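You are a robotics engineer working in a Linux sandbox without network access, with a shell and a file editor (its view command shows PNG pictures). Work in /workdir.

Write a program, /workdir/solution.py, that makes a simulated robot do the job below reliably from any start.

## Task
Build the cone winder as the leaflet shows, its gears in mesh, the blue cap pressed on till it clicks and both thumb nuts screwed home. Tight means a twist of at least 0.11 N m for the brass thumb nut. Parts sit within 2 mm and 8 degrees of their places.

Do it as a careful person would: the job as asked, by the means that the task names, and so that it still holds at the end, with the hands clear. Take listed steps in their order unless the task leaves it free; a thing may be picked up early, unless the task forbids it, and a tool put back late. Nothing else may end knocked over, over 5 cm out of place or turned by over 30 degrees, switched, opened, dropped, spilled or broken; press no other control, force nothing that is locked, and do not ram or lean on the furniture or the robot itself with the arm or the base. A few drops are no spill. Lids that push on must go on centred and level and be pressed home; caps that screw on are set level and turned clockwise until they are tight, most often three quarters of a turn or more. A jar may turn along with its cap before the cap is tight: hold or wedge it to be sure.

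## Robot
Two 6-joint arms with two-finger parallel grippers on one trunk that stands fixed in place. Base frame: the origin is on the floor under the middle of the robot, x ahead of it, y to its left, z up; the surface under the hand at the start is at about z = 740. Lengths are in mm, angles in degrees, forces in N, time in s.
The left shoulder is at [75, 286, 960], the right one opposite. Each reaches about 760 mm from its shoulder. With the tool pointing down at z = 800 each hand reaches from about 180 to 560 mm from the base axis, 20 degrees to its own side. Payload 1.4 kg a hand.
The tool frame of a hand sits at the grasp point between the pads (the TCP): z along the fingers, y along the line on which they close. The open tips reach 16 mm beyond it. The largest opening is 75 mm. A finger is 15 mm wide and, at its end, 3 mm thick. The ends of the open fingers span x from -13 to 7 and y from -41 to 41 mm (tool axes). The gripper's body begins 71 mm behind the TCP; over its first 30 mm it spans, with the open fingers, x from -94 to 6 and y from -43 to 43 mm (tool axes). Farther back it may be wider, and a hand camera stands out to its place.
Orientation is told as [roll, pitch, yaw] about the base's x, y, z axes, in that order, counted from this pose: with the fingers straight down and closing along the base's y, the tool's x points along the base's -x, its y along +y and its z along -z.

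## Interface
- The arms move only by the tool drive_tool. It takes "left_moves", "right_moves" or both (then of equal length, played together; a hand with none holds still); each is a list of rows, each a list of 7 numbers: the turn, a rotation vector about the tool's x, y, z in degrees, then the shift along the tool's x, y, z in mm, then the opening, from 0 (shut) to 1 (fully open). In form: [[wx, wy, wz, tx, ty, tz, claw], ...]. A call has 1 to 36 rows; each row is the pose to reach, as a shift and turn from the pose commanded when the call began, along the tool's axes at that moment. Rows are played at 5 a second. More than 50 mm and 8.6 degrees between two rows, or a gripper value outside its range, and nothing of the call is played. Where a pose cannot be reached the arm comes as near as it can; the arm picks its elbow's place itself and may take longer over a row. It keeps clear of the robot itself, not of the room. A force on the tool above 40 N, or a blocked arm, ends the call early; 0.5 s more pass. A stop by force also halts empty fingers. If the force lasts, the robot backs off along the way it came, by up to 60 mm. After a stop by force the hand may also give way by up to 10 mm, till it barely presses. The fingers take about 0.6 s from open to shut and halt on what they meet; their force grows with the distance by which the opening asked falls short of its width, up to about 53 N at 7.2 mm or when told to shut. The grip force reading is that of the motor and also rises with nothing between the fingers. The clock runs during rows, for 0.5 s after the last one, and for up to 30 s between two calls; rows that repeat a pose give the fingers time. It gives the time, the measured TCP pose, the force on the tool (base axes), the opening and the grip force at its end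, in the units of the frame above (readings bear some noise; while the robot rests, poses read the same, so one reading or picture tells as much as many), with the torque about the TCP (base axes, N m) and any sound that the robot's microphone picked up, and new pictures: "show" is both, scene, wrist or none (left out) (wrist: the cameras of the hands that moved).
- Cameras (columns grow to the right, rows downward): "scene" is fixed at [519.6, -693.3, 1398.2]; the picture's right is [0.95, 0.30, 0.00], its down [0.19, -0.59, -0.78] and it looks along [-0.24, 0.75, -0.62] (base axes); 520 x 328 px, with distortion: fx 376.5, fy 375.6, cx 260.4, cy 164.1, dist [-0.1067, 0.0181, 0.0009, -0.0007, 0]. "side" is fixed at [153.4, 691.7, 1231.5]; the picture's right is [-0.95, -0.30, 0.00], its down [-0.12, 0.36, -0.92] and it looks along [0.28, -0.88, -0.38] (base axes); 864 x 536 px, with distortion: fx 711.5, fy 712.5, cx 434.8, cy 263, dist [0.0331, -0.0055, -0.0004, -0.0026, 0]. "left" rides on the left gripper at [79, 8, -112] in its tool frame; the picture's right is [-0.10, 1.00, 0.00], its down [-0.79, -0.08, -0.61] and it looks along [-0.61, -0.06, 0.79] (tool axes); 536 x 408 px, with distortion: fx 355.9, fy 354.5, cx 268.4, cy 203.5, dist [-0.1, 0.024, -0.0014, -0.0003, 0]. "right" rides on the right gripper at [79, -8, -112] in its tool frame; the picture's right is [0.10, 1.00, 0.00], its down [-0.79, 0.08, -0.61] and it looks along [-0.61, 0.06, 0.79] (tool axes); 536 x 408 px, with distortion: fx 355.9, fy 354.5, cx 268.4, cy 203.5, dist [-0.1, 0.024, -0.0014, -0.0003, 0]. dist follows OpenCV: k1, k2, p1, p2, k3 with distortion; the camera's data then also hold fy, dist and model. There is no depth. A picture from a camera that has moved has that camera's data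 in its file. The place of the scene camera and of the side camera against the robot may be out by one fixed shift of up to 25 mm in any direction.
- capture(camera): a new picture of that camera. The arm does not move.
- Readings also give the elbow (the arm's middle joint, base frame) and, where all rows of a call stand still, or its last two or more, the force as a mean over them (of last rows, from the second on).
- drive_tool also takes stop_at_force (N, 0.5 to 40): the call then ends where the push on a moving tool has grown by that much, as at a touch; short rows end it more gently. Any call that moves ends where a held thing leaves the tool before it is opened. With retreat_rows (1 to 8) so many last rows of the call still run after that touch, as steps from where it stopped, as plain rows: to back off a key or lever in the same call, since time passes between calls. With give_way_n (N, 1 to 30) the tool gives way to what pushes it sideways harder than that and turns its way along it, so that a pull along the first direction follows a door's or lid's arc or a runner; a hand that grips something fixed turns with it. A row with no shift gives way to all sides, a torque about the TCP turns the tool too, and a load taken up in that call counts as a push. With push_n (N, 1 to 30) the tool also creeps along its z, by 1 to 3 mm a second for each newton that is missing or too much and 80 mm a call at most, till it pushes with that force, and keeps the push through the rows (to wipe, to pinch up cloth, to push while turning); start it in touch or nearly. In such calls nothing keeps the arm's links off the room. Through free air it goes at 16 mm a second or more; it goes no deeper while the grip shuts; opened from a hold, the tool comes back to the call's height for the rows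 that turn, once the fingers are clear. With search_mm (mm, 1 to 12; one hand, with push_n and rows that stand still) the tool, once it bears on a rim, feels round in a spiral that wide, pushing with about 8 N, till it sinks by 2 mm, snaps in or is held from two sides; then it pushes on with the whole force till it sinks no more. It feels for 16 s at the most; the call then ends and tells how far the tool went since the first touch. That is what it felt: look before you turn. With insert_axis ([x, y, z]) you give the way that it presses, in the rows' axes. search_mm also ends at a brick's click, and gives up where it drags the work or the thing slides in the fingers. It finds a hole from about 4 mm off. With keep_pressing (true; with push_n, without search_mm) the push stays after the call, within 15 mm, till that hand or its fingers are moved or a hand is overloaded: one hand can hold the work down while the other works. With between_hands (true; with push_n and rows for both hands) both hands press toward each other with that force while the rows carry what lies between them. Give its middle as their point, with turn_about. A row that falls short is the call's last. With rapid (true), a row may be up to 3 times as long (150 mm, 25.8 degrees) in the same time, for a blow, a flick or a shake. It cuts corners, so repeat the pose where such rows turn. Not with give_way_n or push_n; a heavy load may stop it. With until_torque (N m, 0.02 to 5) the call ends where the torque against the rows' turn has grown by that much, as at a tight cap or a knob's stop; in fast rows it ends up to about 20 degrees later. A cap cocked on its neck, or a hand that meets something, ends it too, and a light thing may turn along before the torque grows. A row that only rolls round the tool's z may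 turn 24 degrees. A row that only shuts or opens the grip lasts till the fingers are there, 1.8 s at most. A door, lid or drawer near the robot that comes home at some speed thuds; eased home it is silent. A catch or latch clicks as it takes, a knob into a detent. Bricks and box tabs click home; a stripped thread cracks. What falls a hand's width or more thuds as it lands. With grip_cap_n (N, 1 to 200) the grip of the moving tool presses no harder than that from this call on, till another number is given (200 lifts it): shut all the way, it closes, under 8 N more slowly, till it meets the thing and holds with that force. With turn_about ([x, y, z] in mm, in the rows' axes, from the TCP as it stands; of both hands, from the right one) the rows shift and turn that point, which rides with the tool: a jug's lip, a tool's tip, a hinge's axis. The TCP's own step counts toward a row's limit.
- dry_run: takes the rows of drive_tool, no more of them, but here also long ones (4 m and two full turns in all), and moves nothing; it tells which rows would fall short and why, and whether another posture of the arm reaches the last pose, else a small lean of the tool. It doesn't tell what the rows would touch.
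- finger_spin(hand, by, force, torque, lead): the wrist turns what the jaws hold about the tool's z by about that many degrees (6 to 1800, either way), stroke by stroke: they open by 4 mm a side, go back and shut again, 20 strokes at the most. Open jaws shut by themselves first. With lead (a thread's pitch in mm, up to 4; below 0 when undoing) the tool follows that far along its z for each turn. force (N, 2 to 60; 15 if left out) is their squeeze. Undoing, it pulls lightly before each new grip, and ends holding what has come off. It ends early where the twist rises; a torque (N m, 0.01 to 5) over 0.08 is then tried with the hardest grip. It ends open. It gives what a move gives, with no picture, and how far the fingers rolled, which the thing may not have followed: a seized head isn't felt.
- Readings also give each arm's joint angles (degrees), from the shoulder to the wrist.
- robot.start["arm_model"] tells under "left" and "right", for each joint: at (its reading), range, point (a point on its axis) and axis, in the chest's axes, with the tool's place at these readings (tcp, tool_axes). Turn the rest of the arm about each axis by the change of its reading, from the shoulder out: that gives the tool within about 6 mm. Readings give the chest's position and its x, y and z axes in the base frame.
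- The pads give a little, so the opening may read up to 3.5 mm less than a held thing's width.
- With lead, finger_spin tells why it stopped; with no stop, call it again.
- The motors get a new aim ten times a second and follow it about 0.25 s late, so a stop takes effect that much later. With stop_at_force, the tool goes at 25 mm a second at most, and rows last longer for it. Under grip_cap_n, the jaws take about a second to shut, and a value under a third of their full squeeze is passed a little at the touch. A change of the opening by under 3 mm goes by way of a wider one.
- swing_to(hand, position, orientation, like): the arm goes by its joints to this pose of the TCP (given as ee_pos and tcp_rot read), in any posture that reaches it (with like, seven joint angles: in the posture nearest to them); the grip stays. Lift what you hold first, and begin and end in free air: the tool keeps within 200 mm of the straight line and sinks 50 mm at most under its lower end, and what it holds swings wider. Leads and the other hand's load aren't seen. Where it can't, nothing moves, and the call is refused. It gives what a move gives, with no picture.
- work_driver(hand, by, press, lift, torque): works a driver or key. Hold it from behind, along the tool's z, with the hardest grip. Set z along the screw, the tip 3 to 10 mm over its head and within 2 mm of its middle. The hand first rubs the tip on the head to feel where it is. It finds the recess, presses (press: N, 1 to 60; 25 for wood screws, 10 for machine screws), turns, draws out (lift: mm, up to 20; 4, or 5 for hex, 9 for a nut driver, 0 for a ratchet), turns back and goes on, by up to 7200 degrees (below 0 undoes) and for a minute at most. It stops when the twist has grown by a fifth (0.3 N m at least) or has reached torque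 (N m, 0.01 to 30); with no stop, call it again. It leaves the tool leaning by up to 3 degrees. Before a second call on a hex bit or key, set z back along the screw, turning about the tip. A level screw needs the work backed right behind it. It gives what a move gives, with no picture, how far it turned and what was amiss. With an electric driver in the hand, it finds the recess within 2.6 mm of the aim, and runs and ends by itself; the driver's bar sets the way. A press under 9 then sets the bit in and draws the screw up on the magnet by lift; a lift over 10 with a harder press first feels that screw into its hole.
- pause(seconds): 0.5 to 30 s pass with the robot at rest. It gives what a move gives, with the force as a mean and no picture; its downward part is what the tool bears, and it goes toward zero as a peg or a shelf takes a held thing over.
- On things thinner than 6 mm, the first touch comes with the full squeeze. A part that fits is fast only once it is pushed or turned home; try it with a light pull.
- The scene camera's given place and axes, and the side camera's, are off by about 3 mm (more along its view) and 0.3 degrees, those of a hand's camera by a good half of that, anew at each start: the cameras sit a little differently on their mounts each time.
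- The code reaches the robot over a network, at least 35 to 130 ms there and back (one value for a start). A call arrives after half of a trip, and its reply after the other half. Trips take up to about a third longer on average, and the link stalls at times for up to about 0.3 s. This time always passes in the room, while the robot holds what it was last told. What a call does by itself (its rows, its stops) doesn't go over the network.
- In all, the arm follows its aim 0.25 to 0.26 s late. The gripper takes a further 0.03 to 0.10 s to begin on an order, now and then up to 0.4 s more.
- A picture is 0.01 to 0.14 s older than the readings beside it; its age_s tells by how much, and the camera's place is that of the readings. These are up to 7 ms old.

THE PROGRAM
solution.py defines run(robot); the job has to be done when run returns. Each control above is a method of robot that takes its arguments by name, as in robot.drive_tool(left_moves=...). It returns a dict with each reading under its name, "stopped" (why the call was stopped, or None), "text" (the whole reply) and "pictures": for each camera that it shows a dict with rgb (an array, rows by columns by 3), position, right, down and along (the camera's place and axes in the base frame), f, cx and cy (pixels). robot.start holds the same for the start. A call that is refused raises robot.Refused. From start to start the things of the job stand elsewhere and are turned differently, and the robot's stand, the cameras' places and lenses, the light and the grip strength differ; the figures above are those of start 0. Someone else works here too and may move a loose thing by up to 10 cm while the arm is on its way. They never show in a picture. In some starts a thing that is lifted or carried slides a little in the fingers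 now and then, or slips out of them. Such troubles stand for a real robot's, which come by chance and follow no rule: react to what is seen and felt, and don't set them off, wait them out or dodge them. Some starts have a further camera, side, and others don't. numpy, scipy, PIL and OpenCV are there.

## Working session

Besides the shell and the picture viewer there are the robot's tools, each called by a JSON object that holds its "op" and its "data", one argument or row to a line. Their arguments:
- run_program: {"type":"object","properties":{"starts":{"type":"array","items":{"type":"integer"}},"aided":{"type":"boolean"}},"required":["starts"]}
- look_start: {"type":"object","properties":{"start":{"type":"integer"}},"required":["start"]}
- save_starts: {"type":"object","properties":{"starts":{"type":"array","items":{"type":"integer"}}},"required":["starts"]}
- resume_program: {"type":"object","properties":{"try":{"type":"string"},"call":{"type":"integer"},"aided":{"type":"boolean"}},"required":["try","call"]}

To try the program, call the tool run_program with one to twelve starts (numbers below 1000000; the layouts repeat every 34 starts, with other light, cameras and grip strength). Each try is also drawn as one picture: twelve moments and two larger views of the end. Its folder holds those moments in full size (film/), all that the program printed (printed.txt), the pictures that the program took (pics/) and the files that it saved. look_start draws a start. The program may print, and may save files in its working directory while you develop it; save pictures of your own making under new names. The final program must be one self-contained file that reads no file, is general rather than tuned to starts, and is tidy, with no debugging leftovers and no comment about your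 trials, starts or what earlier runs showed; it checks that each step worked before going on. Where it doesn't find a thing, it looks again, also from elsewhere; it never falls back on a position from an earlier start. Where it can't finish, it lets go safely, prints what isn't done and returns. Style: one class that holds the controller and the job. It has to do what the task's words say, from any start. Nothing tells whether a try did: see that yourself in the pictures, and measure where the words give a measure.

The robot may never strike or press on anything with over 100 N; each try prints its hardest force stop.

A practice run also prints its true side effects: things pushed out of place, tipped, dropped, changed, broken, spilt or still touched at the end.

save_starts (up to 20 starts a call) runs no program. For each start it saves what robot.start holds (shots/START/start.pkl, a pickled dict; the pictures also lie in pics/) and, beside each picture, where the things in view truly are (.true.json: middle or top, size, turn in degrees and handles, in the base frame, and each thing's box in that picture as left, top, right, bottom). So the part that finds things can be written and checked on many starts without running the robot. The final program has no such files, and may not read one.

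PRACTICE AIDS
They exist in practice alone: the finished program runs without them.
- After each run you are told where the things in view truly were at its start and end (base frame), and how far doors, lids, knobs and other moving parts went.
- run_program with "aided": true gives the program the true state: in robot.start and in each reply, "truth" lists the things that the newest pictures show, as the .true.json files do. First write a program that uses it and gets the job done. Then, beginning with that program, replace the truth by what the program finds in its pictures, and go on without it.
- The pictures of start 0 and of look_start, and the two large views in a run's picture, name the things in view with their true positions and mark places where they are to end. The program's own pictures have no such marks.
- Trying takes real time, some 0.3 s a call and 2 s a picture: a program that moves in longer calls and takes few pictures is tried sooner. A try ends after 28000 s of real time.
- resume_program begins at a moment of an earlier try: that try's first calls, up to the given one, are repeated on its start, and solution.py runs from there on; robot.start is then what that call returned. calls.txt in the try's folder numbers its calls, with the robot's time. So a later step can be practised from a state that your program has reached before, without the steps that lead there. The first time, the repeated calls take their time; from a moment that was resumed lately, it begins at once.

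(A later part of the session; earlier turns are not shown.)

{"op": "run_program", "data": {
  "starts": [102,103,104,105,106,107,108,109,110,111,112,113],
  "aided": true
}}

```text
start 102: the program ran to its end; ended at 915 s after 496 calls; force stops 0; side effects: none; picture: runs/036_start102/film.png
truly, at the start (base frame, mm): large gear wheel middle [471.0, 161.0, 763.0], turned -103.0 degrees; brass gear wheel middle [479.0, -189.0, 749.0], turned -75.0 degrees; small gear wheel middle [411.0, -185.0, 762.0], turned -79.0 degrees; crank handle middle [365.0, 159.0, 766.0], turned -115.0 degrees; cone plate middle [288.0, -140.0, 746.0], turned -59.0 degrees; winding cone middle [353.0, -243.0, 770.0], turned -81.0 degrees; yarn guide middle [451.0, -284.0, 787.0], turned -124.0 degrees; brass thumb nut middle [374.0, 85.0, 747.0], turned -90.0 degrees; brass thumb nut middle [275.0, 32.0, 747.0], turned -57.0 degrees; blue cap middle [246.0, 96.0, 747.0], turned -71.0 degrees; black peg middle [380.0, 265.0, 761.0], turned -90.0 degrees; black peg middle [420.0, 265.0, 761.0], turned -90.0 degrees; black peg middle [380.0, 305.0, 761.0], turned -90.0 degrees; black peg middle [460.0, 265.0, 761.0], turned -90.0 degrees; black peg middle [420.0, 305.0, 761.0], turned -90.0 degrees; black peg middle [380.0, 345.0, 761.0], turned -90.0 degrees
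truly, at the end (base frame, mm): large gear wheel middle [465.0, 26.0, 779.0], turned -90.0 degrees; brass gear wheel middle [465.0, -35.0, 765.0], turned -14.0 degrees; small gear wheel middle [465.0, -73.0, 778.0], turned -80.0 degrees; crank handle middle [465.0, 51.0, 816.0], turned -90.0 degrees; cone plate middle [465.0, -73.0, 796.0], turned 10.0 degrees; winding cone middle [465.0, -73.0, 832.0], turned -81.0 degrees; yarn guide middle [423.0, -113.0, 801.0], turned 90.0 degrees; brass thumb nut middle [465.0, 26.0, 810.0], turned -90.0 degrees; brass thumb nut middle [465.0, -72.0, 870.0], turned -123.0 degrees; blue cap middle [465.0, -35.0, 782.0], turned -95.0 degrees; black peg middle [380.0, 345.0, 761.0], turned -90.0 degrees; black peg middle [380.0, 305.0, 761.0], turned -90.0 degrees; black peg middle [420.0, 345.0, 761.0], turned -90.0 degrees; black peg middle [380.0, 265.0, 761.0], turned -90.0 degrees; black peg middle [420.0, 305.0, 761.0], turned -90.0 degrees; black peg middle [460.0, 345.0, 761.0], turned -90.0 degrees
end 915.4

start 103: the program ran to its end; ended at 906 s after 491 calls; force stops 0; side effects: none; picture: runs/036_start103/film.png
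truly, at the start (base frame, mm): large gear wheel middle [493.0, 158.0, 763.0], turned -67.0 degrees; brass gear wheel middle [529.0, -244.0, 749.0], turned -68.0 degrees; small gear wheel middle [444.0, -238.0, 762.0], turned -74.0 degrees; crank handle middle [354.0, 154.0, 766.0], turned -108.0 degrees; cone plate middle [294.0, -85.0, 746.0], turned -97.0 degrees; winding cone middle [316.0, -211.0, 770.0], turned -116.0 degrees; yarn guide middle [320.0, -278.0, 787.0], turned -65.0 degrees; brass thumb nut middle [341.0, 50.0, 747.0], turned -121.0 degrees; brass thumb nut middle [277.0, 6.0, 747.0], turned -108.0 degrees; blue cap middle [245.0, 79.0, 747.0], turned -82.0 degrees; black peg middle [380.0, 265.0, 761.0], turned -90.0 degrees; black peg middle [420.0, 265.0, 761.0], turned -90.0 degrees; black peg middle [380.0, 305.0, 761.0], turned -90.0 degrees; black peg middle [460.0, 265.0, 761.0], turned -90.0 degrees; black peg middle [420.0, 305.0, 761.0], turned -90.0 degrees; black peg middle [380.0, 345.0, 761.0], turned -90.0 degrees
truly, at the end (base frame, mm): large gear wheel middle [465.0, 26.0, 779.0], turned -91.0 degrees; brass gear wheel middle [465.0, -35.0, 765.0], turned 14.0 degrees; small gear wheel middle [465.0, -72.0, 778.0], turned -72.0 degrees; crank handle middle [465.0, 51.0, 816.0], turned -92.0 degrees; cone plate middle [465.0, -72.0, 796.0], turned -75.0 degrees; winding cone middle [465.0, -73.0, 832.0], turned 5.0 degrees; yarn guide middle [423.0, -113.0, 801.0], turned -90.0 degrees; brass thumb nut middle [465.0, 26.0, 810.0], turned -112.0 degrees; brass thumb nut middle [465.0, -72.0, 870.0], turned -168.0 degrees; blue cap middle [465.0, -35.0, 782.0], turned -101.0 degrees; black peg middle [380.0, 345.0, 761.0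], turned -90.0 degrees; black peg middle [380.0, 305.0, 761.0], turned -90.0 degrees; black peg middle [420.0, 345.0, 761.0], turned -90.0 degrees; black peg middle [380.0, 265.0, 761.0], turned -90.0 degrees; black peg middle [420.0, 305.0, 761.0], turned -90.0 degrees; black peg middle [460.0, 345.0, 761.0], turned -90.0 degrees
end 906.0

start 104: the program ran to its end; ended at 945 s after 570 calls; force stops 0; side effects: none; picture: runs/036_start104/film.png
truly, at the start (base frame, mm): large gear wheel middle [607.0, 62.0, 763.0], turned -77.0 degrees; brass gear wheel middle [621.0, -325.0, 749.0], turned -95.0 degrees; small gear wheel middle [485.0, -285.0, 762.0], turned -65.0 degrees; crank handle middle [493.0, 87.0, 766.0], turned -95.0 degrees; cone plate middle [440.0, -183.0, 746.0], turned -101.0 degrees; winding cone middle [478.0, -356.0, 770.0], turned -66.0 degrees; yarn guide middle [369.0, -232.0, 787.0], turned -95.0 degrees; brass thumb nut middle [403.0, -26.0, 747.0], turned -115.0 degrees; brass thumb nut middle [390.0, -121.0, 747.0], turned -97.0 degrees; blue cap middle [346.0, 25.0, 747.0], turned -122.0 degrees; black peg middle [480.0, 245.0, 761.0], turned -90.0 degrees; black peg middle [480.0, 205.0, 761.0], turned -90.0 degrees; black peg middle [520.0, 245.0, 761.0], turned -90.0 degrees; black peg middle [520.0, 205.0, 761.0], turned -90.0 degrees; black peg middle [480.0, 165.0, 761.0], turned -90.0 degrees; black peg middle [560.0, 245.0, 761.0], turned -90.0 degrees
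truly, at the end (base frame, mm): large gear wheel middle [565.0, -74.0, 779.0], turned -92.0 degrees; brass gear wheel middle [565.0, -134.0, 765.0], turned -84.0 degrees; small gear wheel middle [565.0, -172.0, 778.0], turned -75.0 degrees; crank handle middle [566.0, -49.0, 816.0], turned -92.0 degrees; cone plate middle [565.0, -172.0, 796.0], turned -77.0 degrees; winding cone middle [565.0, -172.0, 832.0], turned 26.0 degrees; yarn guide middle [523.0, -213.0, 801.0], turned 89.0 degrees; brass thumb nut middle [565.0, -74.0, 810.0], turned -108.0 degrees; brass thumb nut middle [565.0, -172.0, 870.0], turned -103.0 degrees; blue cap middle [565.0, -134.0, 782.0], turned -105.0 degrees; black peg middle [480.0, 245.0, 761.0], turned -90.0 degrees; black peg middle [480.0, 205.0, 761.0], turned -90.0 degrees; black peg middle [520.0, 245.0, 761.0], turned -90.0 degrees; black peg middle [520.0, 205.0, 761.0], turned -90.0 degrees; black peg middle [480.0, 165.0, 761.0], turned -90.0 degrees; black peg middle [560.0, 245.0, 761.0], turned -90.0 degrees
end 945.1

start 105: the program ran to its end; ended at 884 s after 484 calls; force stops 0; side effects: none; picture: runs/036_start105/film.png
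truly, at the start (base frame, mm): large gear wheel middle [482.0, 175.0, 763.0], turned -100.0 degrees; brass gear wheel middle [571.0, -220.0, 749.0], turned -107.0 degrees; small gear wheel middle [452.0, -248.0, 762.0], turned -74.0 degrees; crank handle middle [345.0, 113.0, 766.0], turned -82.0 degrees; cone plate middle [369.0, -153.0, 746.0], turned -56.0 degrees; winding cone middle [285.0, -231.0, 770.0], turned -69.0 degrees; yarn guide middle [339.0, -263.0, 787.0], turned -90.0 degrees; brass thumb nut middle [366.0, 36.0, 747.0], turned -117.0 degrees; brass thumb nut middle [266.0, -14.0, 747.0], turned -88.0 degrees; blue cap middle [240.0, 98.0, 747.0], turned -73.0 degrees; black peg middle [380.0, 345.0, 761.0], turned -90.0 degrees; black peg middle [380.0, 305.0, 761.0], turned -90.0 degrees; black peg middle [420.0, 345.0, 761.0], turned -90.0 degrees; black peg middle [420.0, 305.0, 761.0], turned -90.0 degrees; black peg middle [380.0, 265.0, 761.0], turned -90.0 degrees; black peg middle [460.0, 345.0, 761.0], turned -90.0 degrees
truly, at the end (base frame, mm): large gear wheel middle [465.0, 26.0, 779.0], turned -93.0 degrees; brass gear wheel middle [465.0, -35.0, 765.0], turned -22.0 degrees; small gear wheel middle [465.0, -72.0, 778.0], turned -76.0 degrees; crank handle middle [466.0, 51.0, 816.0], turned -92.0 degrees; cone plate middle [465.0, -72.0, 796.0], turned -78.0 degrees; winding cone middle [465.0, -73.0, 832.0], turned -104.0 degrees; yarn guide middle [423.0, -113.0, 801.0], turned 90.0 degrees; brass thumb nut middle [465.0, 26.0, 810.0], turned -114.0 degrees; brass thumb nut middle [465.0, -72.0, 870.0], turned -156.0 degrees; blue cap middle [465.0, -35.0, 782.0], turned -97.0 degrees; black peg middle [380.0, 345.0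, 761.0], turned -90.0 degrees; black peg middle [380.0, 305.0, 761.0], turned -90.0 degrees; black peg middle [420.0, 345.0, 761.0], turned -90.0 degrees; black peg middle [420.0, 305.0, 761.0], turned -90.0 degrees; black peg middle [380.0, 265.0, 761.0], turned -90.0 degrees; black peg middle [460.0, 345.0, 761.0], turned -90.0 degrees
end 883.9

start 106: the program ran to its end; ended at 1035 s after 668 calls; force stops 0; side effects: none; picture: runs/036_start106/film.png
truly, at the start (base frame, mm): large gear wheel middle [549.0, 148.0, 763.0], turned -72.0 degrees; brass gear wheel middle [606.0, -190.0, 749.0], turned -89.0 degrees; small gear wheel middle [493.0, -206.0, 762.0], turned -103.0 degrees; crank handle middle [469.0, 32.0, 766.0], turned -101.0 degrees; cone plate middle [444.0, -108.0, 746.0], turned -111.0 degrees; winding cone middle [374.0, -221.0, 770.0], turned -83.0 degrees; yarn guide middle [570.0, -277.0, 787.0], turned -58.0 degrees; brass thumb nut middle [358.0, 19.0, 747.0], turned -112.0 degrees; brass thumb nut middle [420.0, 98.0, 747.0], turned -92.0 degrees; blue cap middle [400.0, 151.0, 747.0], turned -66.0 degrees; black peg middle [480.0, 345.0, 761.0], turned -90.0 degrees; black peg middle [480.0, 305.0, 761.0], turned -90.0 degrees; black peg middle [520.0, 345.0, 761.0], turned -90.0 degrees; black peg middle [480.0, 265.0, 761.0], turned -90.0 degrees; black peg middle [520.0, 305.0, 761.0], turned -90.0 degrees; black peg middle [560.0, 345.0, 761.0], turned -90.0 degrees
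truly, at the end (base frame, mm): large gear wheel middle [565.0, 26.0, 779.0], turned -90.0 degrees; brass gear wheel middle [565.0, -35.0, 765.0], turned -91.0 degrees; small gear wheel middle [565.0, -73.0, 778.0], turned -34.0 degrees; crank handle middle [564.0, 51.0, 816.0], turned -88.0 degrees; cone plate middle [565.0, -73.0, 796.0], turned -36.0 degrees; winding cone middle [565.0, -72.0, 832.0], turned -69.0 degrees; yarn guide middle [523.0, -113.0, 801.0], turned 90.0 degrees; brass thumb nut middle [565.0, 26.0, 810.0], turned -133.0 degrees; brass thumb nut middle [565.0, -73.0, 870.0], turned -86.0 degrees; blue cap middle [565.0, -35.0, 782.0], turned -91.0 degrees; black peg middle [480.0, 345.0, 761.0], turned -90.0 degrees; black peg middle [480.0, 305.0, 761.0], turned -90.0 degrees; black peg middle [480.0, 265.0, 761.0], turned -90.0 degrees; black peg middle [520.0, 345.0, 761.0], turned -90.0 degrees; black peg middle [520.0, 305.0, 761.0], turned -90.0 degrees; black peg middle [520.0, 265.0, 761.0], turned -90.0 degrees
end 1035.0

start 107: the program ran to its end; ended at 909 s after 481 calls; force stops 0; side effects: none; picture: runs/036_start107/film.png
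truly, at the start (base frame, mm): large gear wheel middle [503.0, 167.0, 763.0], turned -107.0 degrees; brass gear wheel middle [506.0, -242.0, 749.0], turned -66.0 degrees; small gear wheel middle [501.0, -172.0, 762.0], turned -96.0 degrees; crank handle middle [371.0, 159.0, 766.0], turned -106.0 degrees; cone plate middle [328.0, -100.0, 746.0], turned -85.0 degrees; winding cone middle [428.0, -238.0, 770.0], turned -85.0 degrees; yarn guide middle [264.0, -193.0, 787.0], turned -107.0 degrees; brass thumb nut middle [259.0, -47.0, 747.0], turned -103.0 degrees; brass thumb nut middle [346.0, 67.0, 747.0], turned -102.0 degrees; blue cap middle [308.0, 146.0, 747.0], turned -66.0 degrees; black peg middle [380.0, 265.0, 761.0], turned -90.0 degrees; black peg middle [420.0, 265.0, 761.0], turned -90.0 degrees; black peg middle [380.0, 305.0, 761.0], turned -90.0 degrees; black peg middle [460.0, 265.0, 761.0], turned -90.0 degrees; black peg middle [420.0, 305.0, 761.0], turned -90.0 degrees; black peg middle [380.0, 345.0, 761.0], turned -90.0 degrees
truly, at the end (base frame, mm): large gear wheel middle [465.0, 26.0, 779.0], turned -90.0 degrees; brass gear wheel middle [465.0, -35.0, 765.0], turned 13.0 degrees; small gear wheel middle [465.0, -73.0, 778.0], turned -96.0 degrees; crank handle middle [465.0, 50.0, 816.0], turned -91.0 degrees; cone plate middle [465.0, -73.0, 796.0], turned -6.0 degrees; winding cone middle [465.0, -72.0, 832.0], turned -78.0 degrees; yarn guide middle [423.0, -113.0, 801.0], turned 90.0 degrees; brass thumb nut middle [465.0, -72.0, 870.0], turned -168.0 degrees; brass thumb nut middle [465.0, 26.0, 810.0], turned -103.0 degrees; blue cap middle [465.0, -35.0, 782.0], turned 12.0 degrees; black peg middle [380.0, 345.0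, 761.0], turned -90.0 degrees; black peg middle [380.0, 305.0, 761.0], turned -90.0 degrees; black peg middle [420.0, 345.0, 761.0], turned -90.0 degrees; black peg middle [380.0, 265.0, 761.0], turned -90.0 degrees; black peg middle [420.0, 305.0, 761.0], turned -90.0 degrees; black peg middle [460.0, 345.0, 761.0], turned -90.0 degrees
end 908.6

start 108: the program ran to its end; ended at 870 s after 502 calls; force stops 0; side effects: none; picture: runs/036_start108/film.png
truly, at the start (base frame, mm): large gear wheel middle [494.0, 167.0, 763.0], turned -88.0 degrees; brass gear wheel middle [504.0, -219.0, 749.0], turned -91.0 degrees; small gear wheel middle [389.0, -179.0, 762.0], turned -81.0 degrees; crank handle middle [424.0, 184.0, 766.0], turned -90.0 degrees; cone plate middle [321.0, -121.0, 746.0], turned -94.0 degrees; winding cone middle [262.0, -201.0, 770.0], turned -81.0 degrees; yarn guide middle [424.0, -277.0, 787.0], turned -63.0 degrees; brass thumb nut middle [360.0, 65.0, 747.0], turned -90.0 degrees; brass thumb nut middle [303.0, -47.0, 747.0], turned -99.0 degrees; blue cap middle [369.0, 157.0, 747.0], turned -127.0 degrees; black peg middle [380.0, 265.0, 761.0], turned -90.0 degrees; black peg middle [420.0, 265.0, 761.0], turned -90.0 degrees; black peg middle [380.0, 305.0, 761.0], turned -90.0 degrees; black peg middle [460.0, 265.0, 761.0], turned -90.0 degrees; black peg middle [420.0, 305.0, 761.0], turned -90.0 degrees; black peg middle [500.0, 265.0, 761.0], turned -90.0 degrees
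truly, at the end (base frame, mm): large gear wheel middle [465.0, 26.0, 779.0], turned -90.0 degrees; brass gear wheel middle [465.0, -35.0, 765.0], turned -34.0 degrees; small gear wheel middle [465.0, -73.0, 778.0], turned -79.0 degrees; crank handle middle [465.0, 51.0, 816.0], turned -90.0 degrees; cone plate middle [465.0, -72.0, 796.0], turned -79.0 degrees; winding cone middle [465.0, -72.0, 832.0], turned 146.0 degrees; yarn guide middle [423.0, -113.0, 801.0], turned -91.0 degrees; brass thumb nut middle [465.0, 26.0, 810.0], turned -90.0 degrees; brass thumb nut middle [465.0, -72.0, 870.0], turned -57.0 degrees; blue cap middle [465.0, -35.0, 782.0], turned -146.0 degrees; black peg middle [380.0, 345.0, 761.0], turned -90.0 degrees; black peg middle [380.0, 305.0, 761.0], turned -90.0 degrees; black peg middle [420.0, 345.0, 761.0], turned -90.0 degrees; black peg middle [380.0, 265.0, 761.0], turned -90.0 degrees; black peg middle [420.0, 305.0, 761.0], turned -90.0 degrees; black peg middle [460.0, 345.0, 761.0], turned -90.0 degrees
end 869.9

start 109: the program ran to its end; ended at 867 s after 461 calls; force stops 0; side effects: none; picture: runs/036_start109/film.png
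truly, at the start (base frame, mm): large gear wheel middle [495.0, 153.0, 763.0], turned -77.0 degrees; brass gear wheel middle [469.0, -256.0, 749.0], turned -97.0 degrees; small gear wheel middle [462.0, -185.0, 762.0], turned -90.0 degrees; crank handle middle [372.0, 151.0, 766.0], turned -61.0 degrees; cone plate middle [353.0, -79.0, 746.0], turned -102.0 degrees; winding cone middle [395.0, -193.0, 770.0], turned -96.0 degrees; yarn guide middle [352.0, -298.0, 787.0], turned -74.0 degrees; brass thumb nut middle [253.0, -76.0, 747.0], turned -83.0 degrees; brass thumb nut middle [326.0, 72.0, 747.0], turned -68.0 degrees; blue cap middle [275.0, 144.0, 747.0], turned -116.0 degrees; black peg middle [380.0, 265.0, 761.0], turned -90.0 degrees; black peg middle [420.0, 265.0, 761.0], turned -90.0 degrees; black peg middle [380.0, 305.0, 761.0], turned -90.0 degrees; black peg middle [460.0, 265.0, 761.0], turned -90.0 degrees; black peg middle [420.0, 305.0, 761.0], turned -90.0 degrees; black peg middle [380.0, 345.0, 761.0], turned -90.0 degrees
truly, at the end (base frame, mm): large gear wheel middle [465.0, 26.0, 779.0], turned -87.0 degrees; brass gear wheel middle [465.0, -35.0, 765.0], turned -18.0 degrees; small gear wheel middle [465.0, -73.0, 778.0], turned -102.0 degrees; crank handle middle [464.0, 51.0, 816.0], turned -88.0 degrees; cone plate middle [465.0, -73.0, 796.0], turned -102.0 degrees; winding cone middle [465.0, -72.0, 832.0], turned -100.0 degrees; yarn guide middle [423.0, -113.0, 801.0], turned -91.0 degrees; brass thumb nut middle [465.0, -72.0, 870.0], turned -157.0 degrees; brass thumb nut middle [465.0, 26.0, 810.0], turned -68.0 degrees; blue cap middle [465.0, -35.0, 782.0], turned -128.0 degrees; black peg middle [380.0, 345.0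, 761.0], turned -90.0 degrees; black peg middle [380.0, 305.0, 761.0], turned -90.0 degrees; black peg middle [420.0, 345.0, 761.0], turned -90.0 degrees; black peg middle [380.0, 265.0, 761.0], turned -90.0 degrees; black peg middle [420.0, 305.0, 761.0], turned -90.0 degrees; black peg middle [460.0, 345.0, 761.0], turned -90.0 degrees
end 866.5

start 110: the program ran to its end; ended at 870 s after 499 calls; force stops 0; side effects: none; picture: runs/036_start110/film.png
truly, at the start (base frame, mm): large gear wheel middle [462.0, 161.0, 763.0], turned -80.0 degrees; brass gear wheel middle [511.0, -196.0, 749.0], turned -119.0 degrees; small gear wheel middle [391.0, -182.0, 762.0], turned -85.0 degrees; crank handle middle [349.0, 192.0, 766.0], turned -100.0 degrees; cone plate middle [317.0, -42.0, 746.0], turned -74.0 degrees; winding cone middle [324.0, -201.0, 770.0], turned -98.0 degrees; yarn guide middle [432.0, -241.0, 787.0], turned -113.0 degrees; brass thumb nut middle [256.0, 57.0, 747.0], turned -60.0 degrees; brass thumb nut middle [328.0, 80.0, 747.0], turned -83.0 degrees; blue cap middle [253.0, 142.0, 747.0], turned -100.0 degrees; black peg middle [380.0, 265.0, 761.0], turned -90.0 degrees; black peg middle [420.0, 265.0, 761.0], turned -90.0 degrees; black peg middle [380.0, 305.0, 761.0], turned -90.0 degrees; black peg middle [460.0, 265.0, 761.0], turned -90.0 degrees; black peg middle [420.0, 305.0, 761.0], turned -90.0 degrees; black peg middle [380.0, 345.0, 761.0], turned -90.0 degrees
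truly, at the end (base frame, mm): large gear wheel middle [465.0, 26.0, 779.0], turned -87.0 degrees; brass gear wheel middle [465.0, -35.0, 765.0], turned -57.0 degrees; small gear wheel middle [465.0, -72.0, 778.0], turned -82.0 degrees; crank handle middle [464.0, 51.0, 816.0], turned -87.0 degrees; cone plate middle [466.0, -73.0, 796.0], turned -172.0 degrees; winding cone middle [465.0, -73.0, 832.0], turned -69.0 degrees; yarn guide middle [423.0, -113.0, 801.0], turned -90.0 degrees; brass thumb nut middle [465.0, -72.0, 870.0], turned -138.0 degrees; brass thumb nut middle [465.0, 26.0, 810.0], turned -83.0 degrees; blue cap middle [465.0, -35.0, 782.0], turned -124.0 degrees; black peg middle [380.0, 345.0, 761.0], turned -90.0 degrees; black peg middle [380.0, 305.0, 761.0], turned -90.0 degrees; black peg middle [420.0, 345.0, 761.0], turned -90.0 degrees; black peg middle [420.0, 305.0, 761.0], turned -90.0 degrees; black peg middle [380.0, 265.0, 761.0], turned -90.0 degrees; black peg middle [460.0, 345.0, 761.0], turned -90.0 degrees
end 869.6

start 111: the program ran to its end; ended at 978 s after 554 calls; force stops 0; side effects: none; picture: runs/036_start111/film.png
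truly, at the start (base frame, mm): large gear wheel middle [521.0, 173.0, 763.0], turned -71.0 degrees; brass gear wheel middle [501.0, -189.0, 749.0], turned -89.0 degrees; small gear wheel middle [408.0, -204.0, 762.0], turned -84.0 degrees; crank handle middle [377.0, 165.0, 766.0], turned -104.0 degrees; cone plate middle [316.0, -113.0, 746.0], turned -103.0 degrees; winding cone middle [323.0, -249.0, 770.0], turned -100.0 degrees; yarn guide middle [467.0, -287.0, 787.0], turned -113.0 degrees; brass thumb nut middle [343.0, 82.0, 747.0], turned -54.0 degrees; brass thumb nut middle [275.0, -6.0, 747.0], turned -66.0 degrees; blue cap middle [342.0, 17.0, 747.0], turned -62.0 degrees; black peg middle [380.0, 265.0, 761.0], turned -90.0 degrees; black peg middle [420.0, 265.0, 761.0], turned -90.0 degrees; black peg middle [380.0, 305.0, 761.0], turned -90.0 degrees; black peg middle [460.0, 265.0, 761.0], turned -90.0 degrees; black peg middle [420.0, 305.0, 761.0], turned -90.0 degrees; black peg middle [380.0, 345.0, 761.0], turned -90.0 degrees
truly, at the end (base frame, mm): large gear wheel middle [465.0, 26.0, 779.0], turned -94.0 degrees; brass gear wheel middle [465.0, -35.0, 765.0], turned -26.0 degrees; small gear wheel middle [465.0, -73.0, 778.0], turned -90.0 degrees; crank handle middle [466.0, 51.0, 816.0], turned -93.0 degrees; cone plate middle [465.0, -72.0, 796.0], turned 1.0 degrees; winding cone middle [465.0, -73.0, 832.0], turned -108.0 degrees; yarn guide middle [423.0, -113.0, 801.0], turned 90.0 degrees; brass thumb nut middle [465.0, 26.0, 810.0], turned -54.0 degrees; brass thumb nut middle [465.0, -72.0, 870.0], turned -132.0 degrees; blue cap middle [465.0, -35.0, 782.0], turned -9.0 degrees; black peg middle [380.0, 345.0, 761.0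], turned -90.0 degrees; black peg middle [380.0, 305.0, 761.0], turned -90.0 degrees; black peg middle [420.0, 345.0, 761.0], turned -90.0 degrees; black peg middle [420.0, 305.0, 761.0], turned -90.0 degrees; black peg middle [380.0, 265.0, 761.0], turned -90.0 degrees; black peg middle [460.0, 345.0, 761.0], turned -90.0 degrees
end 978.0

start 112: the program ran to its end; ended at 1040 s after 647 calls; force stops 0; side effects: none; picture: runs/036_start112/film.png
truly, at the start (base frame, mm): large gear wheel middle [549.0, 152.0, 763.0], turned -84.0 degrees; brass gear wheel middle [630.0, -225.0, 749.0], turned -63.0 degrees; small gear wheel middle [542.0, -171.0, 762.0], turned -88.0 degrees; crank handle middle [455.0, 149.0, 766.0], turned -92.0 degrees; cone plate middle [374.0, -20.0, 746.0], turned -114.0 degrees; winding cone middle [483.0, -261.0, 770.0], turned -79.0 degrees; yarn guide middle [551.0, -245.0, 787.0], turned -59.0 degrees; brass thumb nut middle [387.0, 86.0, 747.0], turned -102.0 degrees; brass thumb nut middle [451.0, 48.0, 747.0], turned -63.0 degrees; blue cap middle [373.0, 157.0, 747.0], turned -97.0 degrees; black peg middle [480.0, 345.0, 761.0], turned -90.0 degrees; black peg middle [480.0, 305.0, 761.0], turned -90.0 degrees; black peg middle [520.0, 345.0, 761.0], turned -90.0 degrees; black peg middle [480.0, 265.0, 761.0], turned -90.0 degrees; black peg middle [520.0, 305.0, 761.0], turned -90.0 degrees; black peg middle [560.0, 345.0, 761.0], turned -90.0 degrees
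truly, at the end (base frame, mm): large gear wheel middle [565.0, 26.0, 779.0], turned -90.0 degrees; brass gear wheel middle [565.0, -35.0, 765.0], turned -27.0 degrees; small gear wheel middle [565.0, -73.0, 778.0], turned -99.0 degrees; crank handle middle [565.0, 51.0, 816.0], turned -90.0 degrees; cone plate middle [565.0, -73.0, 796.0], turned -102.0 degrees; winding cone middle [565.0, -72.0, 832.0], turned 158.0 degrees; yarn guide middle [523.0, -113.0, 801.0], turned 90.0 degrees; brass thumb nut middle [565.0, -73.0, 870.0], turned -102.0 degrees; brass thumb nut middle [565.0, 26.0, 810.0], turned -91.0 degrees; blue cap middle [565.0, -35.0, 782.0], turned -110.0 degrees; black peg middle [480.0, 345.0, 761.0], turned -90.0 degrees; black peg middle [480.0, 305.0, 761.0], turned -90.0 degrees; black peg middle [480.0, 265.0, 761.0], turned -90.0 degrees; black peg middle [520.0, 345.0, 761.0], turned -90.0 degrees; black peg middle [520.0, 305.0, 761.0], turned -90.0 degrees; black peg middle [520.0, 265.0, 761.0], turned -90.0 degrees
end 1039.9

start 113: the program ran to its end; ended at 923 s after 503 calls; force stops 0; side effects: none; picture: runs/036_start113/film.png
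truly, at the start (base frame, mm): large gear wheel middle [466.0, 109.0, 763.0], turned -84.0 degrees; brass gear wheel middle [527.0, -261.0, 749.0], turned -77.0 degrees; small gear wheel middle [427.0, -257.0, 762.0], turned -104.0 degrees; crank handle middle [379.0, 74.0, 766.0], turned -110.0 degrees; cone plate middle [352.0, -165.0, 746.0], turned -96.0 degrees; winding cone middle [302.0, -237.0, 770.0], turned -60.0 degrees; yarn guide middle [393.0, -313.0, 787.0], turned -80.0 degrees; brass thumb nut middle [311.0, -14.0, 747.0], turned -79.0 degrees; brass thumb nut middle [265.0, -87.0, 747.0], turned -88.0 degrees; blue cap middle [291.0, 65.0, 747.0], turned -114.0 degrees; black peg middle [380.0, 215.0, 761.0], turned -90.0 degrees; black peg middle [420.0, 215.0, 761.0], turned -90.0 degrees; black peg middle [380.0, 255.0, 761.0], turned -90.0 degrees; black peg middle [460.0, 215.0, 761.0], turned -90.0 degrees; black peg middle [420.0, 255.0, 761.0], turned -90.0 degrees; black peg middle [380.0, 295.0, 761.0], turned -90.0 degrees
truly, at the end (base frame, mm): large gear wheel middle [465.0, -24.0, 779.0], turned -90.0 degrees; brass gear wheel middle [465.0, -85.0, 765.0], turned -13.0 degrees; small gear wheel middle [465.0, -122.0, 778.0], turned -112.0 degrees; crank handle middle [465.0, 0.0, 816.0], turned -90.0 degrees; cone plate middle [465.0, -122.0, 796.0], turned -112.0 degrees; winding cone middle [465.0, -123.0, 832.0], turned -60.0 degrees; yarn guide middle [423.0, -163.0, 801.0], turned 90.0 degrees; brass thumb nut middle [465.0, -24.0, 810.0], turned -37.0 degrees; brass thumb nut middle [465.0, -122.0, 870.0], turned -158.0 degrees; blue cap middle [465.0, -85.0, 782.0], turned -35.0 degrees; black peg middle [380.0,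 295.0, 761.0], turned -90.0 degrees; black peg middle [420.0, 295.0, 761.0], turned -90.0 degrees; black peg middle [380.0, 255.0, 761.0], turned -90.0 degrees; black peg middle [420.0, 255.0, 761.0], turned -90.0 degrees; black peg middle [460.0, 295.0, 761.0], turned -90.0 degrees; black peg middle [380.0, 215.0, 761.0], turned -90.0 degrees
end 923.4
```

```bash
cd /workdir/dev; python brief.py 036
```

```text
036_start102 911/1258 small:r15 x (.56 0.4) brass:r10 x (.53 1.) large:l15 l15 x (.70 0.6) crank:l10 x (.51 1.5) cap:r10 x (.73 1.1) plate:l30 x (.64 -0.3) cone:r15 x (.63 0.9) n.crank:l20 x (.57 -0.1) n.cone:r15 x (.61 -0.6) guide:r0 x (.50 2.5) crank's turn:
036_start103 902/1296 small:r15 x (.62 0.5) brass:r10 x (.71 1.1) large:l15 l15 x (.74 0.2) crank:l10 x (.54 0.4) cap:r10 x (.69 0.2) plate:r25 x (.63 0.2) cone:r10 x (.63 1.) n.crank:l15 x (.70 0.7) n.cone:r15 x (.66 -0.4) guide:r0 x (.56 2.3) crank's turn:
036_start104 941/1298 small:r30 x (.64 -0.1) brass:r40 x (.68 0.4) large:l40 xo (.63 -0.3) crank:r35 x (.65 1.) cap:r35 x (.74 -0.3) plate:r30 x (.68 -0.7) cone:r25 x (.66 0.5) n.crank:r30 x (.67 0.3) n.cone:r25 r30 x (.66 -0.) guide:r0 xx (.56 2.1) crank's turn:
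    [395 626/945] TROUBLE the thumb nut isn't where it was
036_start105 880/1262 small:r15 x (.64 1.8) brass:r10 x (.71 1.5) large:l15 l15 x (.75 1.) crank:l10 x (.53 1.9) cap:r10 x (.75 0.3) plate:r25 x (.63 0.1) cone:l35 x (.61 1.2) n.crank:l15 x (.66 0.7) n.cone:r10 x (.70 0.9) guide:r25 x (.52 0.5) crank's turn:
036_start106 1031/1414 small:r30 r35 x (.57 -0.3) brass:r40 x (.64 0.3) large:l30 l30 x (.68 0.) crank:l30 x (.57 0.9) cap:r35 xx (.76 -0.7) plate:r30 x (.62 -0.8) cone:r30 x (.69 0.4) n.crank:l35 x (.59 -0.5) n.cone:r35 x (.61 -0.8) guide:r25 x (.64 0.5) crank's turn:
    [15 57/160] TROUBLE the small gear isn't where it was
036_start107 904/1272 small:r15 x (.67 0.3) brass:r10 x (.71 0.9) large:l20 l20 x (.67 0.8) crank:l15 x (.47 0.7) cap:r10 xx (.81 0.3) plate:r25 x (.67 -0.3) cone:r15 x (.65 1.2) n.crank:l20 x (.54 0.1) n.cone:r15 x (.64 0.7) guide:r0 x (.59 2.8) crank's turn:
036_start108 866/1282 small:r15 x (.58 0.6) brass:r10 x (.66 1.) large:l15 x (.73 0.5) crank:l10 x (.55 1.2) cap:r35 x (.74 -0.6) plate:r25 x (.58 -0.4) cone:r0 x (.51 2.2) n.crank:l15 x (.63 0.4) n.cone:r15 x (.64 0.2) guide:r0 x (.48 2.7) crank's turn:
036_start109 862/1241 small:r15 x (.72 0.4) brass:r10 x (.69 0.7) large:l15 x (.72 0.) crank:l5 x (.43 1.4) cap:r10 x (.66 1.3) plate:r25 x (.65 -0.1) cone:r15 x (.59 0.5) n.crank:l10 x (.67 1.) n.cone:r15 x (.65 0.6) guide:r0 x (.57 2.6) crank's turn:
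036_start110 865/1219 small:r15 x (.65 0.7) brass:r10 x (.64 0.6) large:l15 x (.74 0.6) crank:l10 x (.48 1.7) cap:r10 x (.77 0.2) plate:r25 x (.61 -0.1) cone:r10 x (.63 0.4) n.crank:l10 x (.68 0.6) n.cone:r15 x (.62 0.) guide:r25 x (.47 -0.3) crank's turn:
036_start111 974/1384 small:r15 x (.63 0.4) brass:r10 x (.63 0.8) large:l15 l15  (.14 58.8) (.14 58.3)l-10 l15 x (.73 0.6) crank:l5 x (.50 0.8) cap:r10 x (.70 0.5) plate:r25 x (.61 0.1) cone:r10 x (.65 1.2) n.crank:l15 x (.64 0.9) n.cone:r15 x (.62 0.8) guide:r0 x (.47 3.5) crank's turn:
    [73 135/306] TROUBLE the large gear slipped out of the fingers
    [97 196/420] TROUBLE the large gear has to be stood up first
    [97 196/423] set down [488.7 155.1 740.2] 5.74 0.33 84.27 2.28
036_start112 1035/1397 small:r30 x (.59 0.2) brass:r40 x (.65 0.5) large:l30 x (.73 0.1) crank:l30 x (.64 1.2) cap:r35 x (.76 -0.3) plate:r30 x (.64 -0.6) cone:r30 x (.59 0.8) n.crank:l35 x (.62 -0.4) n.cone:r30 x (.49 -0.4) guide:r25 xxx (.51 0.) crank's turn:
036_start113 919/1308 small:r15 x (.66 0.2) brass:r10 x (.64 0.8) large:l25 x (.66 0.2) crank:l20 x (.53 0.2) cap:r5 x (.69 1.6) plate:r25 x (.62 -0.5) cone:r5 x (.78 0.3) n.crank:r15 x (.60 0.6) n.cone:r10 x (.66 1.1) guide:r0 r25 x (.64 0.1) crank's turn:
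    [474 874/1255] TROUBLE the yarn guide slid in the fingers
    [474 874/1256] set down [ 394.3 -312.8  740.1] -0.80 0.22 -72.22 0.71
```

View /workdir/runs/036_start104/film.png

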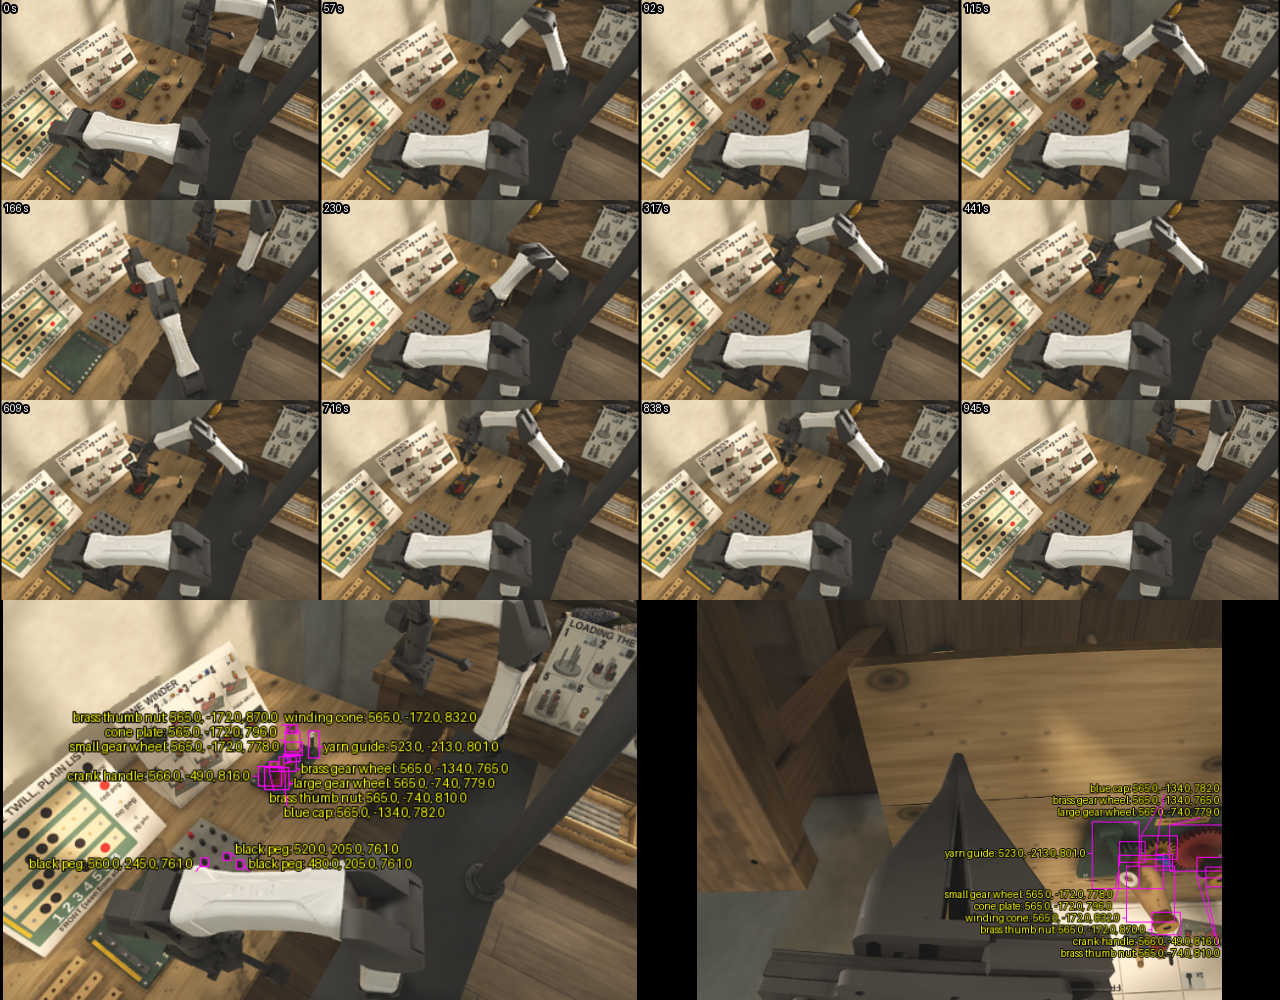

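```bash
cd /workdir/dev; for r in 104 108 112; do grep -B16 "CHECKPOINT nut" ../runs/036_start$r/log.txt | grep -v "  look" | cut -c1-200; echo; done
```

```text
[364 578/887]   nut 0.60 [0.2 0.1 0.4] 0.47 T565,-74,811 y153 t0 f804;390,-121,747 y-97 t0 f740
[367 584/896]   stroke [ 0.4 -0.1 -0.4] [-4.4, -2.8, 0.6] 24.40
[371 589/901]   nut 0.57 [0.2 0.  0.2] 0.18 T565,-74,811 y45 t0 f803;390,-121,747 y-97 t0 f740
[374 596/909]   stroke [ 0.2 -0.6 -0.4] [-6.3, -3.5, 2.7] 25.70
[378 601/915]   nut 0.59 [ 0.3  0.1 -0.1] -0.07 T565,-74,810 y-62 t0 f803;390,-121,747 y-97 t0 f740
[381 607/921]   ROBOT ['stopped in row 8 (right hand): the torque grew by the amount asked; the commanded pose is now the measured one']
[381 607/921]   stroke [ 0.4 -0.5 -0.6] [-0.3, 0.6, -0.6] 25.60
[385 610/925]   nut 0.57 [ 0.2  0.  -0.4] -0.24 T565,-74,810 y-107 t0 f803;390,-121,747 y-97 t0 f740
[388 614/929]   ROBOT ['stopped in row 2 (right hand): the torque grew by the amount asked; the commanded pose is now the measured one']
[388 614/929]   stroke [ 0.4 -1.1 -0.1] [-5.0, -0.3, -1.3] 25.70
[392 617/933]   nut 0.52 [0.2 0.  0.3] 0.07 T565,-74,810 y-108 t0 f803;390,-121,747 y-97 t0 f740
[393 619/934] CHECKPOINT nut_over_the_crank
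--
[515 852/1193]   nut 0.54 [0.5 0.  1.7] 1.59 T565,-74,810 y-108 t0 f803;565,-172,871 y-77 t0 f864
[519 860/1201]   stroke [ 1.  -0.2 -0.1] [-3.9, -2.2, -0.3] 24.40
[523 866/1206]   nut 0.56 [0.5 0.1 1. ] 1.03 T565,-74,810 y-108 t0 f803;565,-172,871 y148 t0 f863
[525 872/1220]   stroke [ 1.1 -0.6 -0. ] [-4.9, -2.4, 0.6] 24.60
[529 879/1227]   nut 0.56 [0.6 0.2 0.6] 0.58 T565,-74,810 y-108 t0 f803;565,-172,871 y13 t0 f863
[531 885/1238]   ROBOT ['stopped in row 17 (right hand): the torque grew by the amount asked; the commanded pose is now the measured on']
[531 885/1238]   stroke [ 0.6 -0.9  0.2] [1.7, 2.2, 2.5] 24.80
[536 892/1245]   nut 0.49 [0.1 0.1 0.4] 0.45 T565,-74,810 y-108 t0 f803;565,-172,870 y-104 t0 f863
[538 894/1248]   ROBOT ['stopped in row 2 (right hand): the torque grew by the amount asked; the commanded pose is now the measured one']
[538 894/1248]   stroke [ 0.1 -1.3  0.5] [-3.4, 1.2, -1.5] 26.20
[540 896/1250]   nut 0.57 [0.4 0.1 0. ] 0.20 T565,-74,810 y-108 t0 f803;565,-172,870 y-103 t0 f863
[541 897/1251] CHECKPOINT nut_over_the_cone

[304 519/899]   nut 0.67 [-0.1 -0.4  0.8] 0.78 T465,26,811 y-175 t0 f804;303,-47,747 y-99 t0 f740
[307 526/910]   stroke [-2.1 -1.9 -0.6] [-2.4, 0.2, 1.0] 24.20
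[311 533/917]   nut 0.67 [ 0.1 -0.2  0.3] 0.27 T465,26,811 y50 t0 f803;303,-47,747 y-99 t0 f740
[313 539/928]   stroke [-2.3 -1.4 -0.8] [-8.0, 3.0, 0.0] 24.10
[317 546/937]   nut 0.65 [ 0.1 -0.2 -0.2] -0.10 T465,26,810 y-85 t0 f803;303,-47,747 y-99 t0 f740
[319 549/941]   ROBOT ['stopped in row 4 (left hand): the torque grew by the amount asked; the commanded pose is now the measured one']
[319 549/941]   stroke [-1.  -1.1 -0.4] [-2.6, 2.1, -1.2] 24.50
[323 551/945]   nut 0.67 [-0.  -0.2 -0.1] -0.12 T465,26,810 y-90 t0 f803;303,-47,747 y-99 t0 f740
[325 554/948]   ROBOT ['stopped in row 4 (left hand): the torque grew by the amount asked; the commanded pose is now the measured one']
[325 554/948]   stroke [ 1.2 -0.4 -0.1] [-3.1, 3.1, 1.0] 24.40
[328 556/951]   nut 0.65 [ 0.  -0.2 -0.2] -0.18 T465,26,810 y-90 t0 f803;303,-47,747 y-99 t0 f740
[329 558/952] CHECKPOINT nut_over_the_crank
--
[445 776/1185]   nut 0.58 [ 0.4 -0.1  0.4] 0.38 T465,26,810 y-90 t0 f803;465,-72,871 y-38 t0 f864
[448 783/1193]   stroke [ 2.5  2.2 -0.8] [6.1, 3.3, 1.4] 24.20
[453 790/1200]   nut 0.57 [ 0.3  0.1 -0.1] -0.05 T465,26,810 y-90 t0 f803;465,-72,871 y-171 t0 f863
[456 797/1209]   stroke [ 2.3  2.  -0.9] [4.1, 2.3, 1.7] 24.50
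[460 803/1214]   nut 0.57 [ 0.3 -0.  -0.5] -0.30 T465,26,810 y-90 t0 f803;465,-72,870 y53 t0 f863
[462 810/1222]   ROBOT ['stopped in row 16 (right hand): the torque grew by the amount asked; the commanded pose is now the measured on']
[462 810/1222]   stroke [ 0.8  2.8 -0.9] [-0.1, -0.3, 0.0] 24.40
[466 815/1228]   nut 0.57 [ 0.4 -0.1 -1. ] -0.70 T465,26,810 y-90 t0 f803;465,-72,870 y-57 t0 f863
[468 819/1232]   ROBOT ['stopped in row 5 (right hand): the torque grew by the amount asked; the commanded pose is now the measured one']
[468 819/1232]   stroke [ 1.8  2.7 -0.1] [-0.4, 1.1, 1.2] 24.60
[472 822/1236]   nut 0.56 [ 0.4 -0.  -0.9] -0.79 T465,26,810 y-90 t0 f803;465,-72,870 y-57 t0 f863
[473 824/1237] CHECKPOINT nut_over_the_cone

[405 654/999]   nut 0.53 [-0.1  0.   0.3] 0.30 T387,86,747 y-102 t0 f740;565,26,811 y122 t0 f804
[408 660/1006]   stroke [1.4 3.5 0.3] [-0.4, -1.0, 0.4] 25.80
[412 665/1011]   nut 0.58 [-0.2  0.1 -0. ] -0.02 T387,86,747 y-102 t0 f740;565,26,811 y19 t0 f803
[415 671/1018]   stroke [-0.   3.3 -0. ] [-0.8, -2.7, 0.8] 24.50
[419 676/1024]   nut 0.55 [-0.1  0.1 -0.2] -0.12 T387,86,747 y-102 t0 f740;565,26,810 y-82 t0 f803
[422 680/1028]   ROBOT ['stopped in row 4 (right hand): the torque grew by the amount asked; the commanded pose is now the measured one']
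[422 680/1028]   stroke [-1.3 -1.3  0.5] [-4.4, -1.2, -2.3] 24.20
[427 684/1033]   nut 0.52 [ 0.3 -0.1 -0.5] -0.37 T387,86,747 y-102 t0 f740;565,26,810 y-90 t0 f803
[431 689/1039]   ROBOT ['stopped in row 3 (right hand): the torque grew by the amount asked; the commanded pose is now the measured one']
[431 689/1039]   stroke [-1.9 -0.5  0.3] [-4.3, -0.4, -2.9] 24.10
[435 692/1042]   nut 0.60 [-0.   0.1 -0.1] -0.20 T387,86,747 y-102 t0 f740;565,26,810 y-91 t0 f803
[436 694/1043] CHECKPOINT nut_over_the_crank
--
[581 936/1296]   nut 0.60 [0.1 0.1 0.2] 0.13 T565,-73,871 y-64 t0 f864;565,26,810 y-91 t0 f803
[584 942/1303]   stroke [ 4.1  2.2 -0.4] [-3.0, -3.8, 0.7] 23.80
[590 950/1310]   nut 0.58 [ 0.3  0.1 -0.8] -0.49 T565,-73,871 y162 t0 f864;565,26,810 y-91 t0 f803
[592 956/1317]   stroke [4.4 2.3 1. ] [-2.6, -4.7, -0.5] 24.60
[597 964/1324]   nut 0.63 [ 0.2  0.2 -1. ] -0.80 T565,-73,871 y26 t0 f863;565,26,810 y-91 t0 f803
[599 971/1330]   ROBOT ['stopped in row 18 (right hand): the torque grew by the amount asked; the commanded pose is now the measured on']
[599 971/1330]   stroke [4.4 2.1 1.1] [3.8, 4.1, 3.5] 24.70
[605 978/1336]   nut 0.61 [ 0.5  0.3 -1.3] -1.09 T565,-73,870 y-102 t0 f863;565,26,810 y-91 t0 f803
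[608 982/1340]   ROBOT ['stopped in row 2 (right hand): the torque grew by the amount asked; the commanded pose is now the measured one']
[608 982/1340]   stroke [0.2 0.3 0.1] [-6.1, 0.6, -1.1] 25.70
[610 983/1342]   nut 0.66 [ 0.6  0.2 -1.6] -1.42 T565,-73,870 y-102 t0 f863;565,26,810 y-91 t0 f803
[611 984/1343] CHECKPOINT nut_over_the_cone
```

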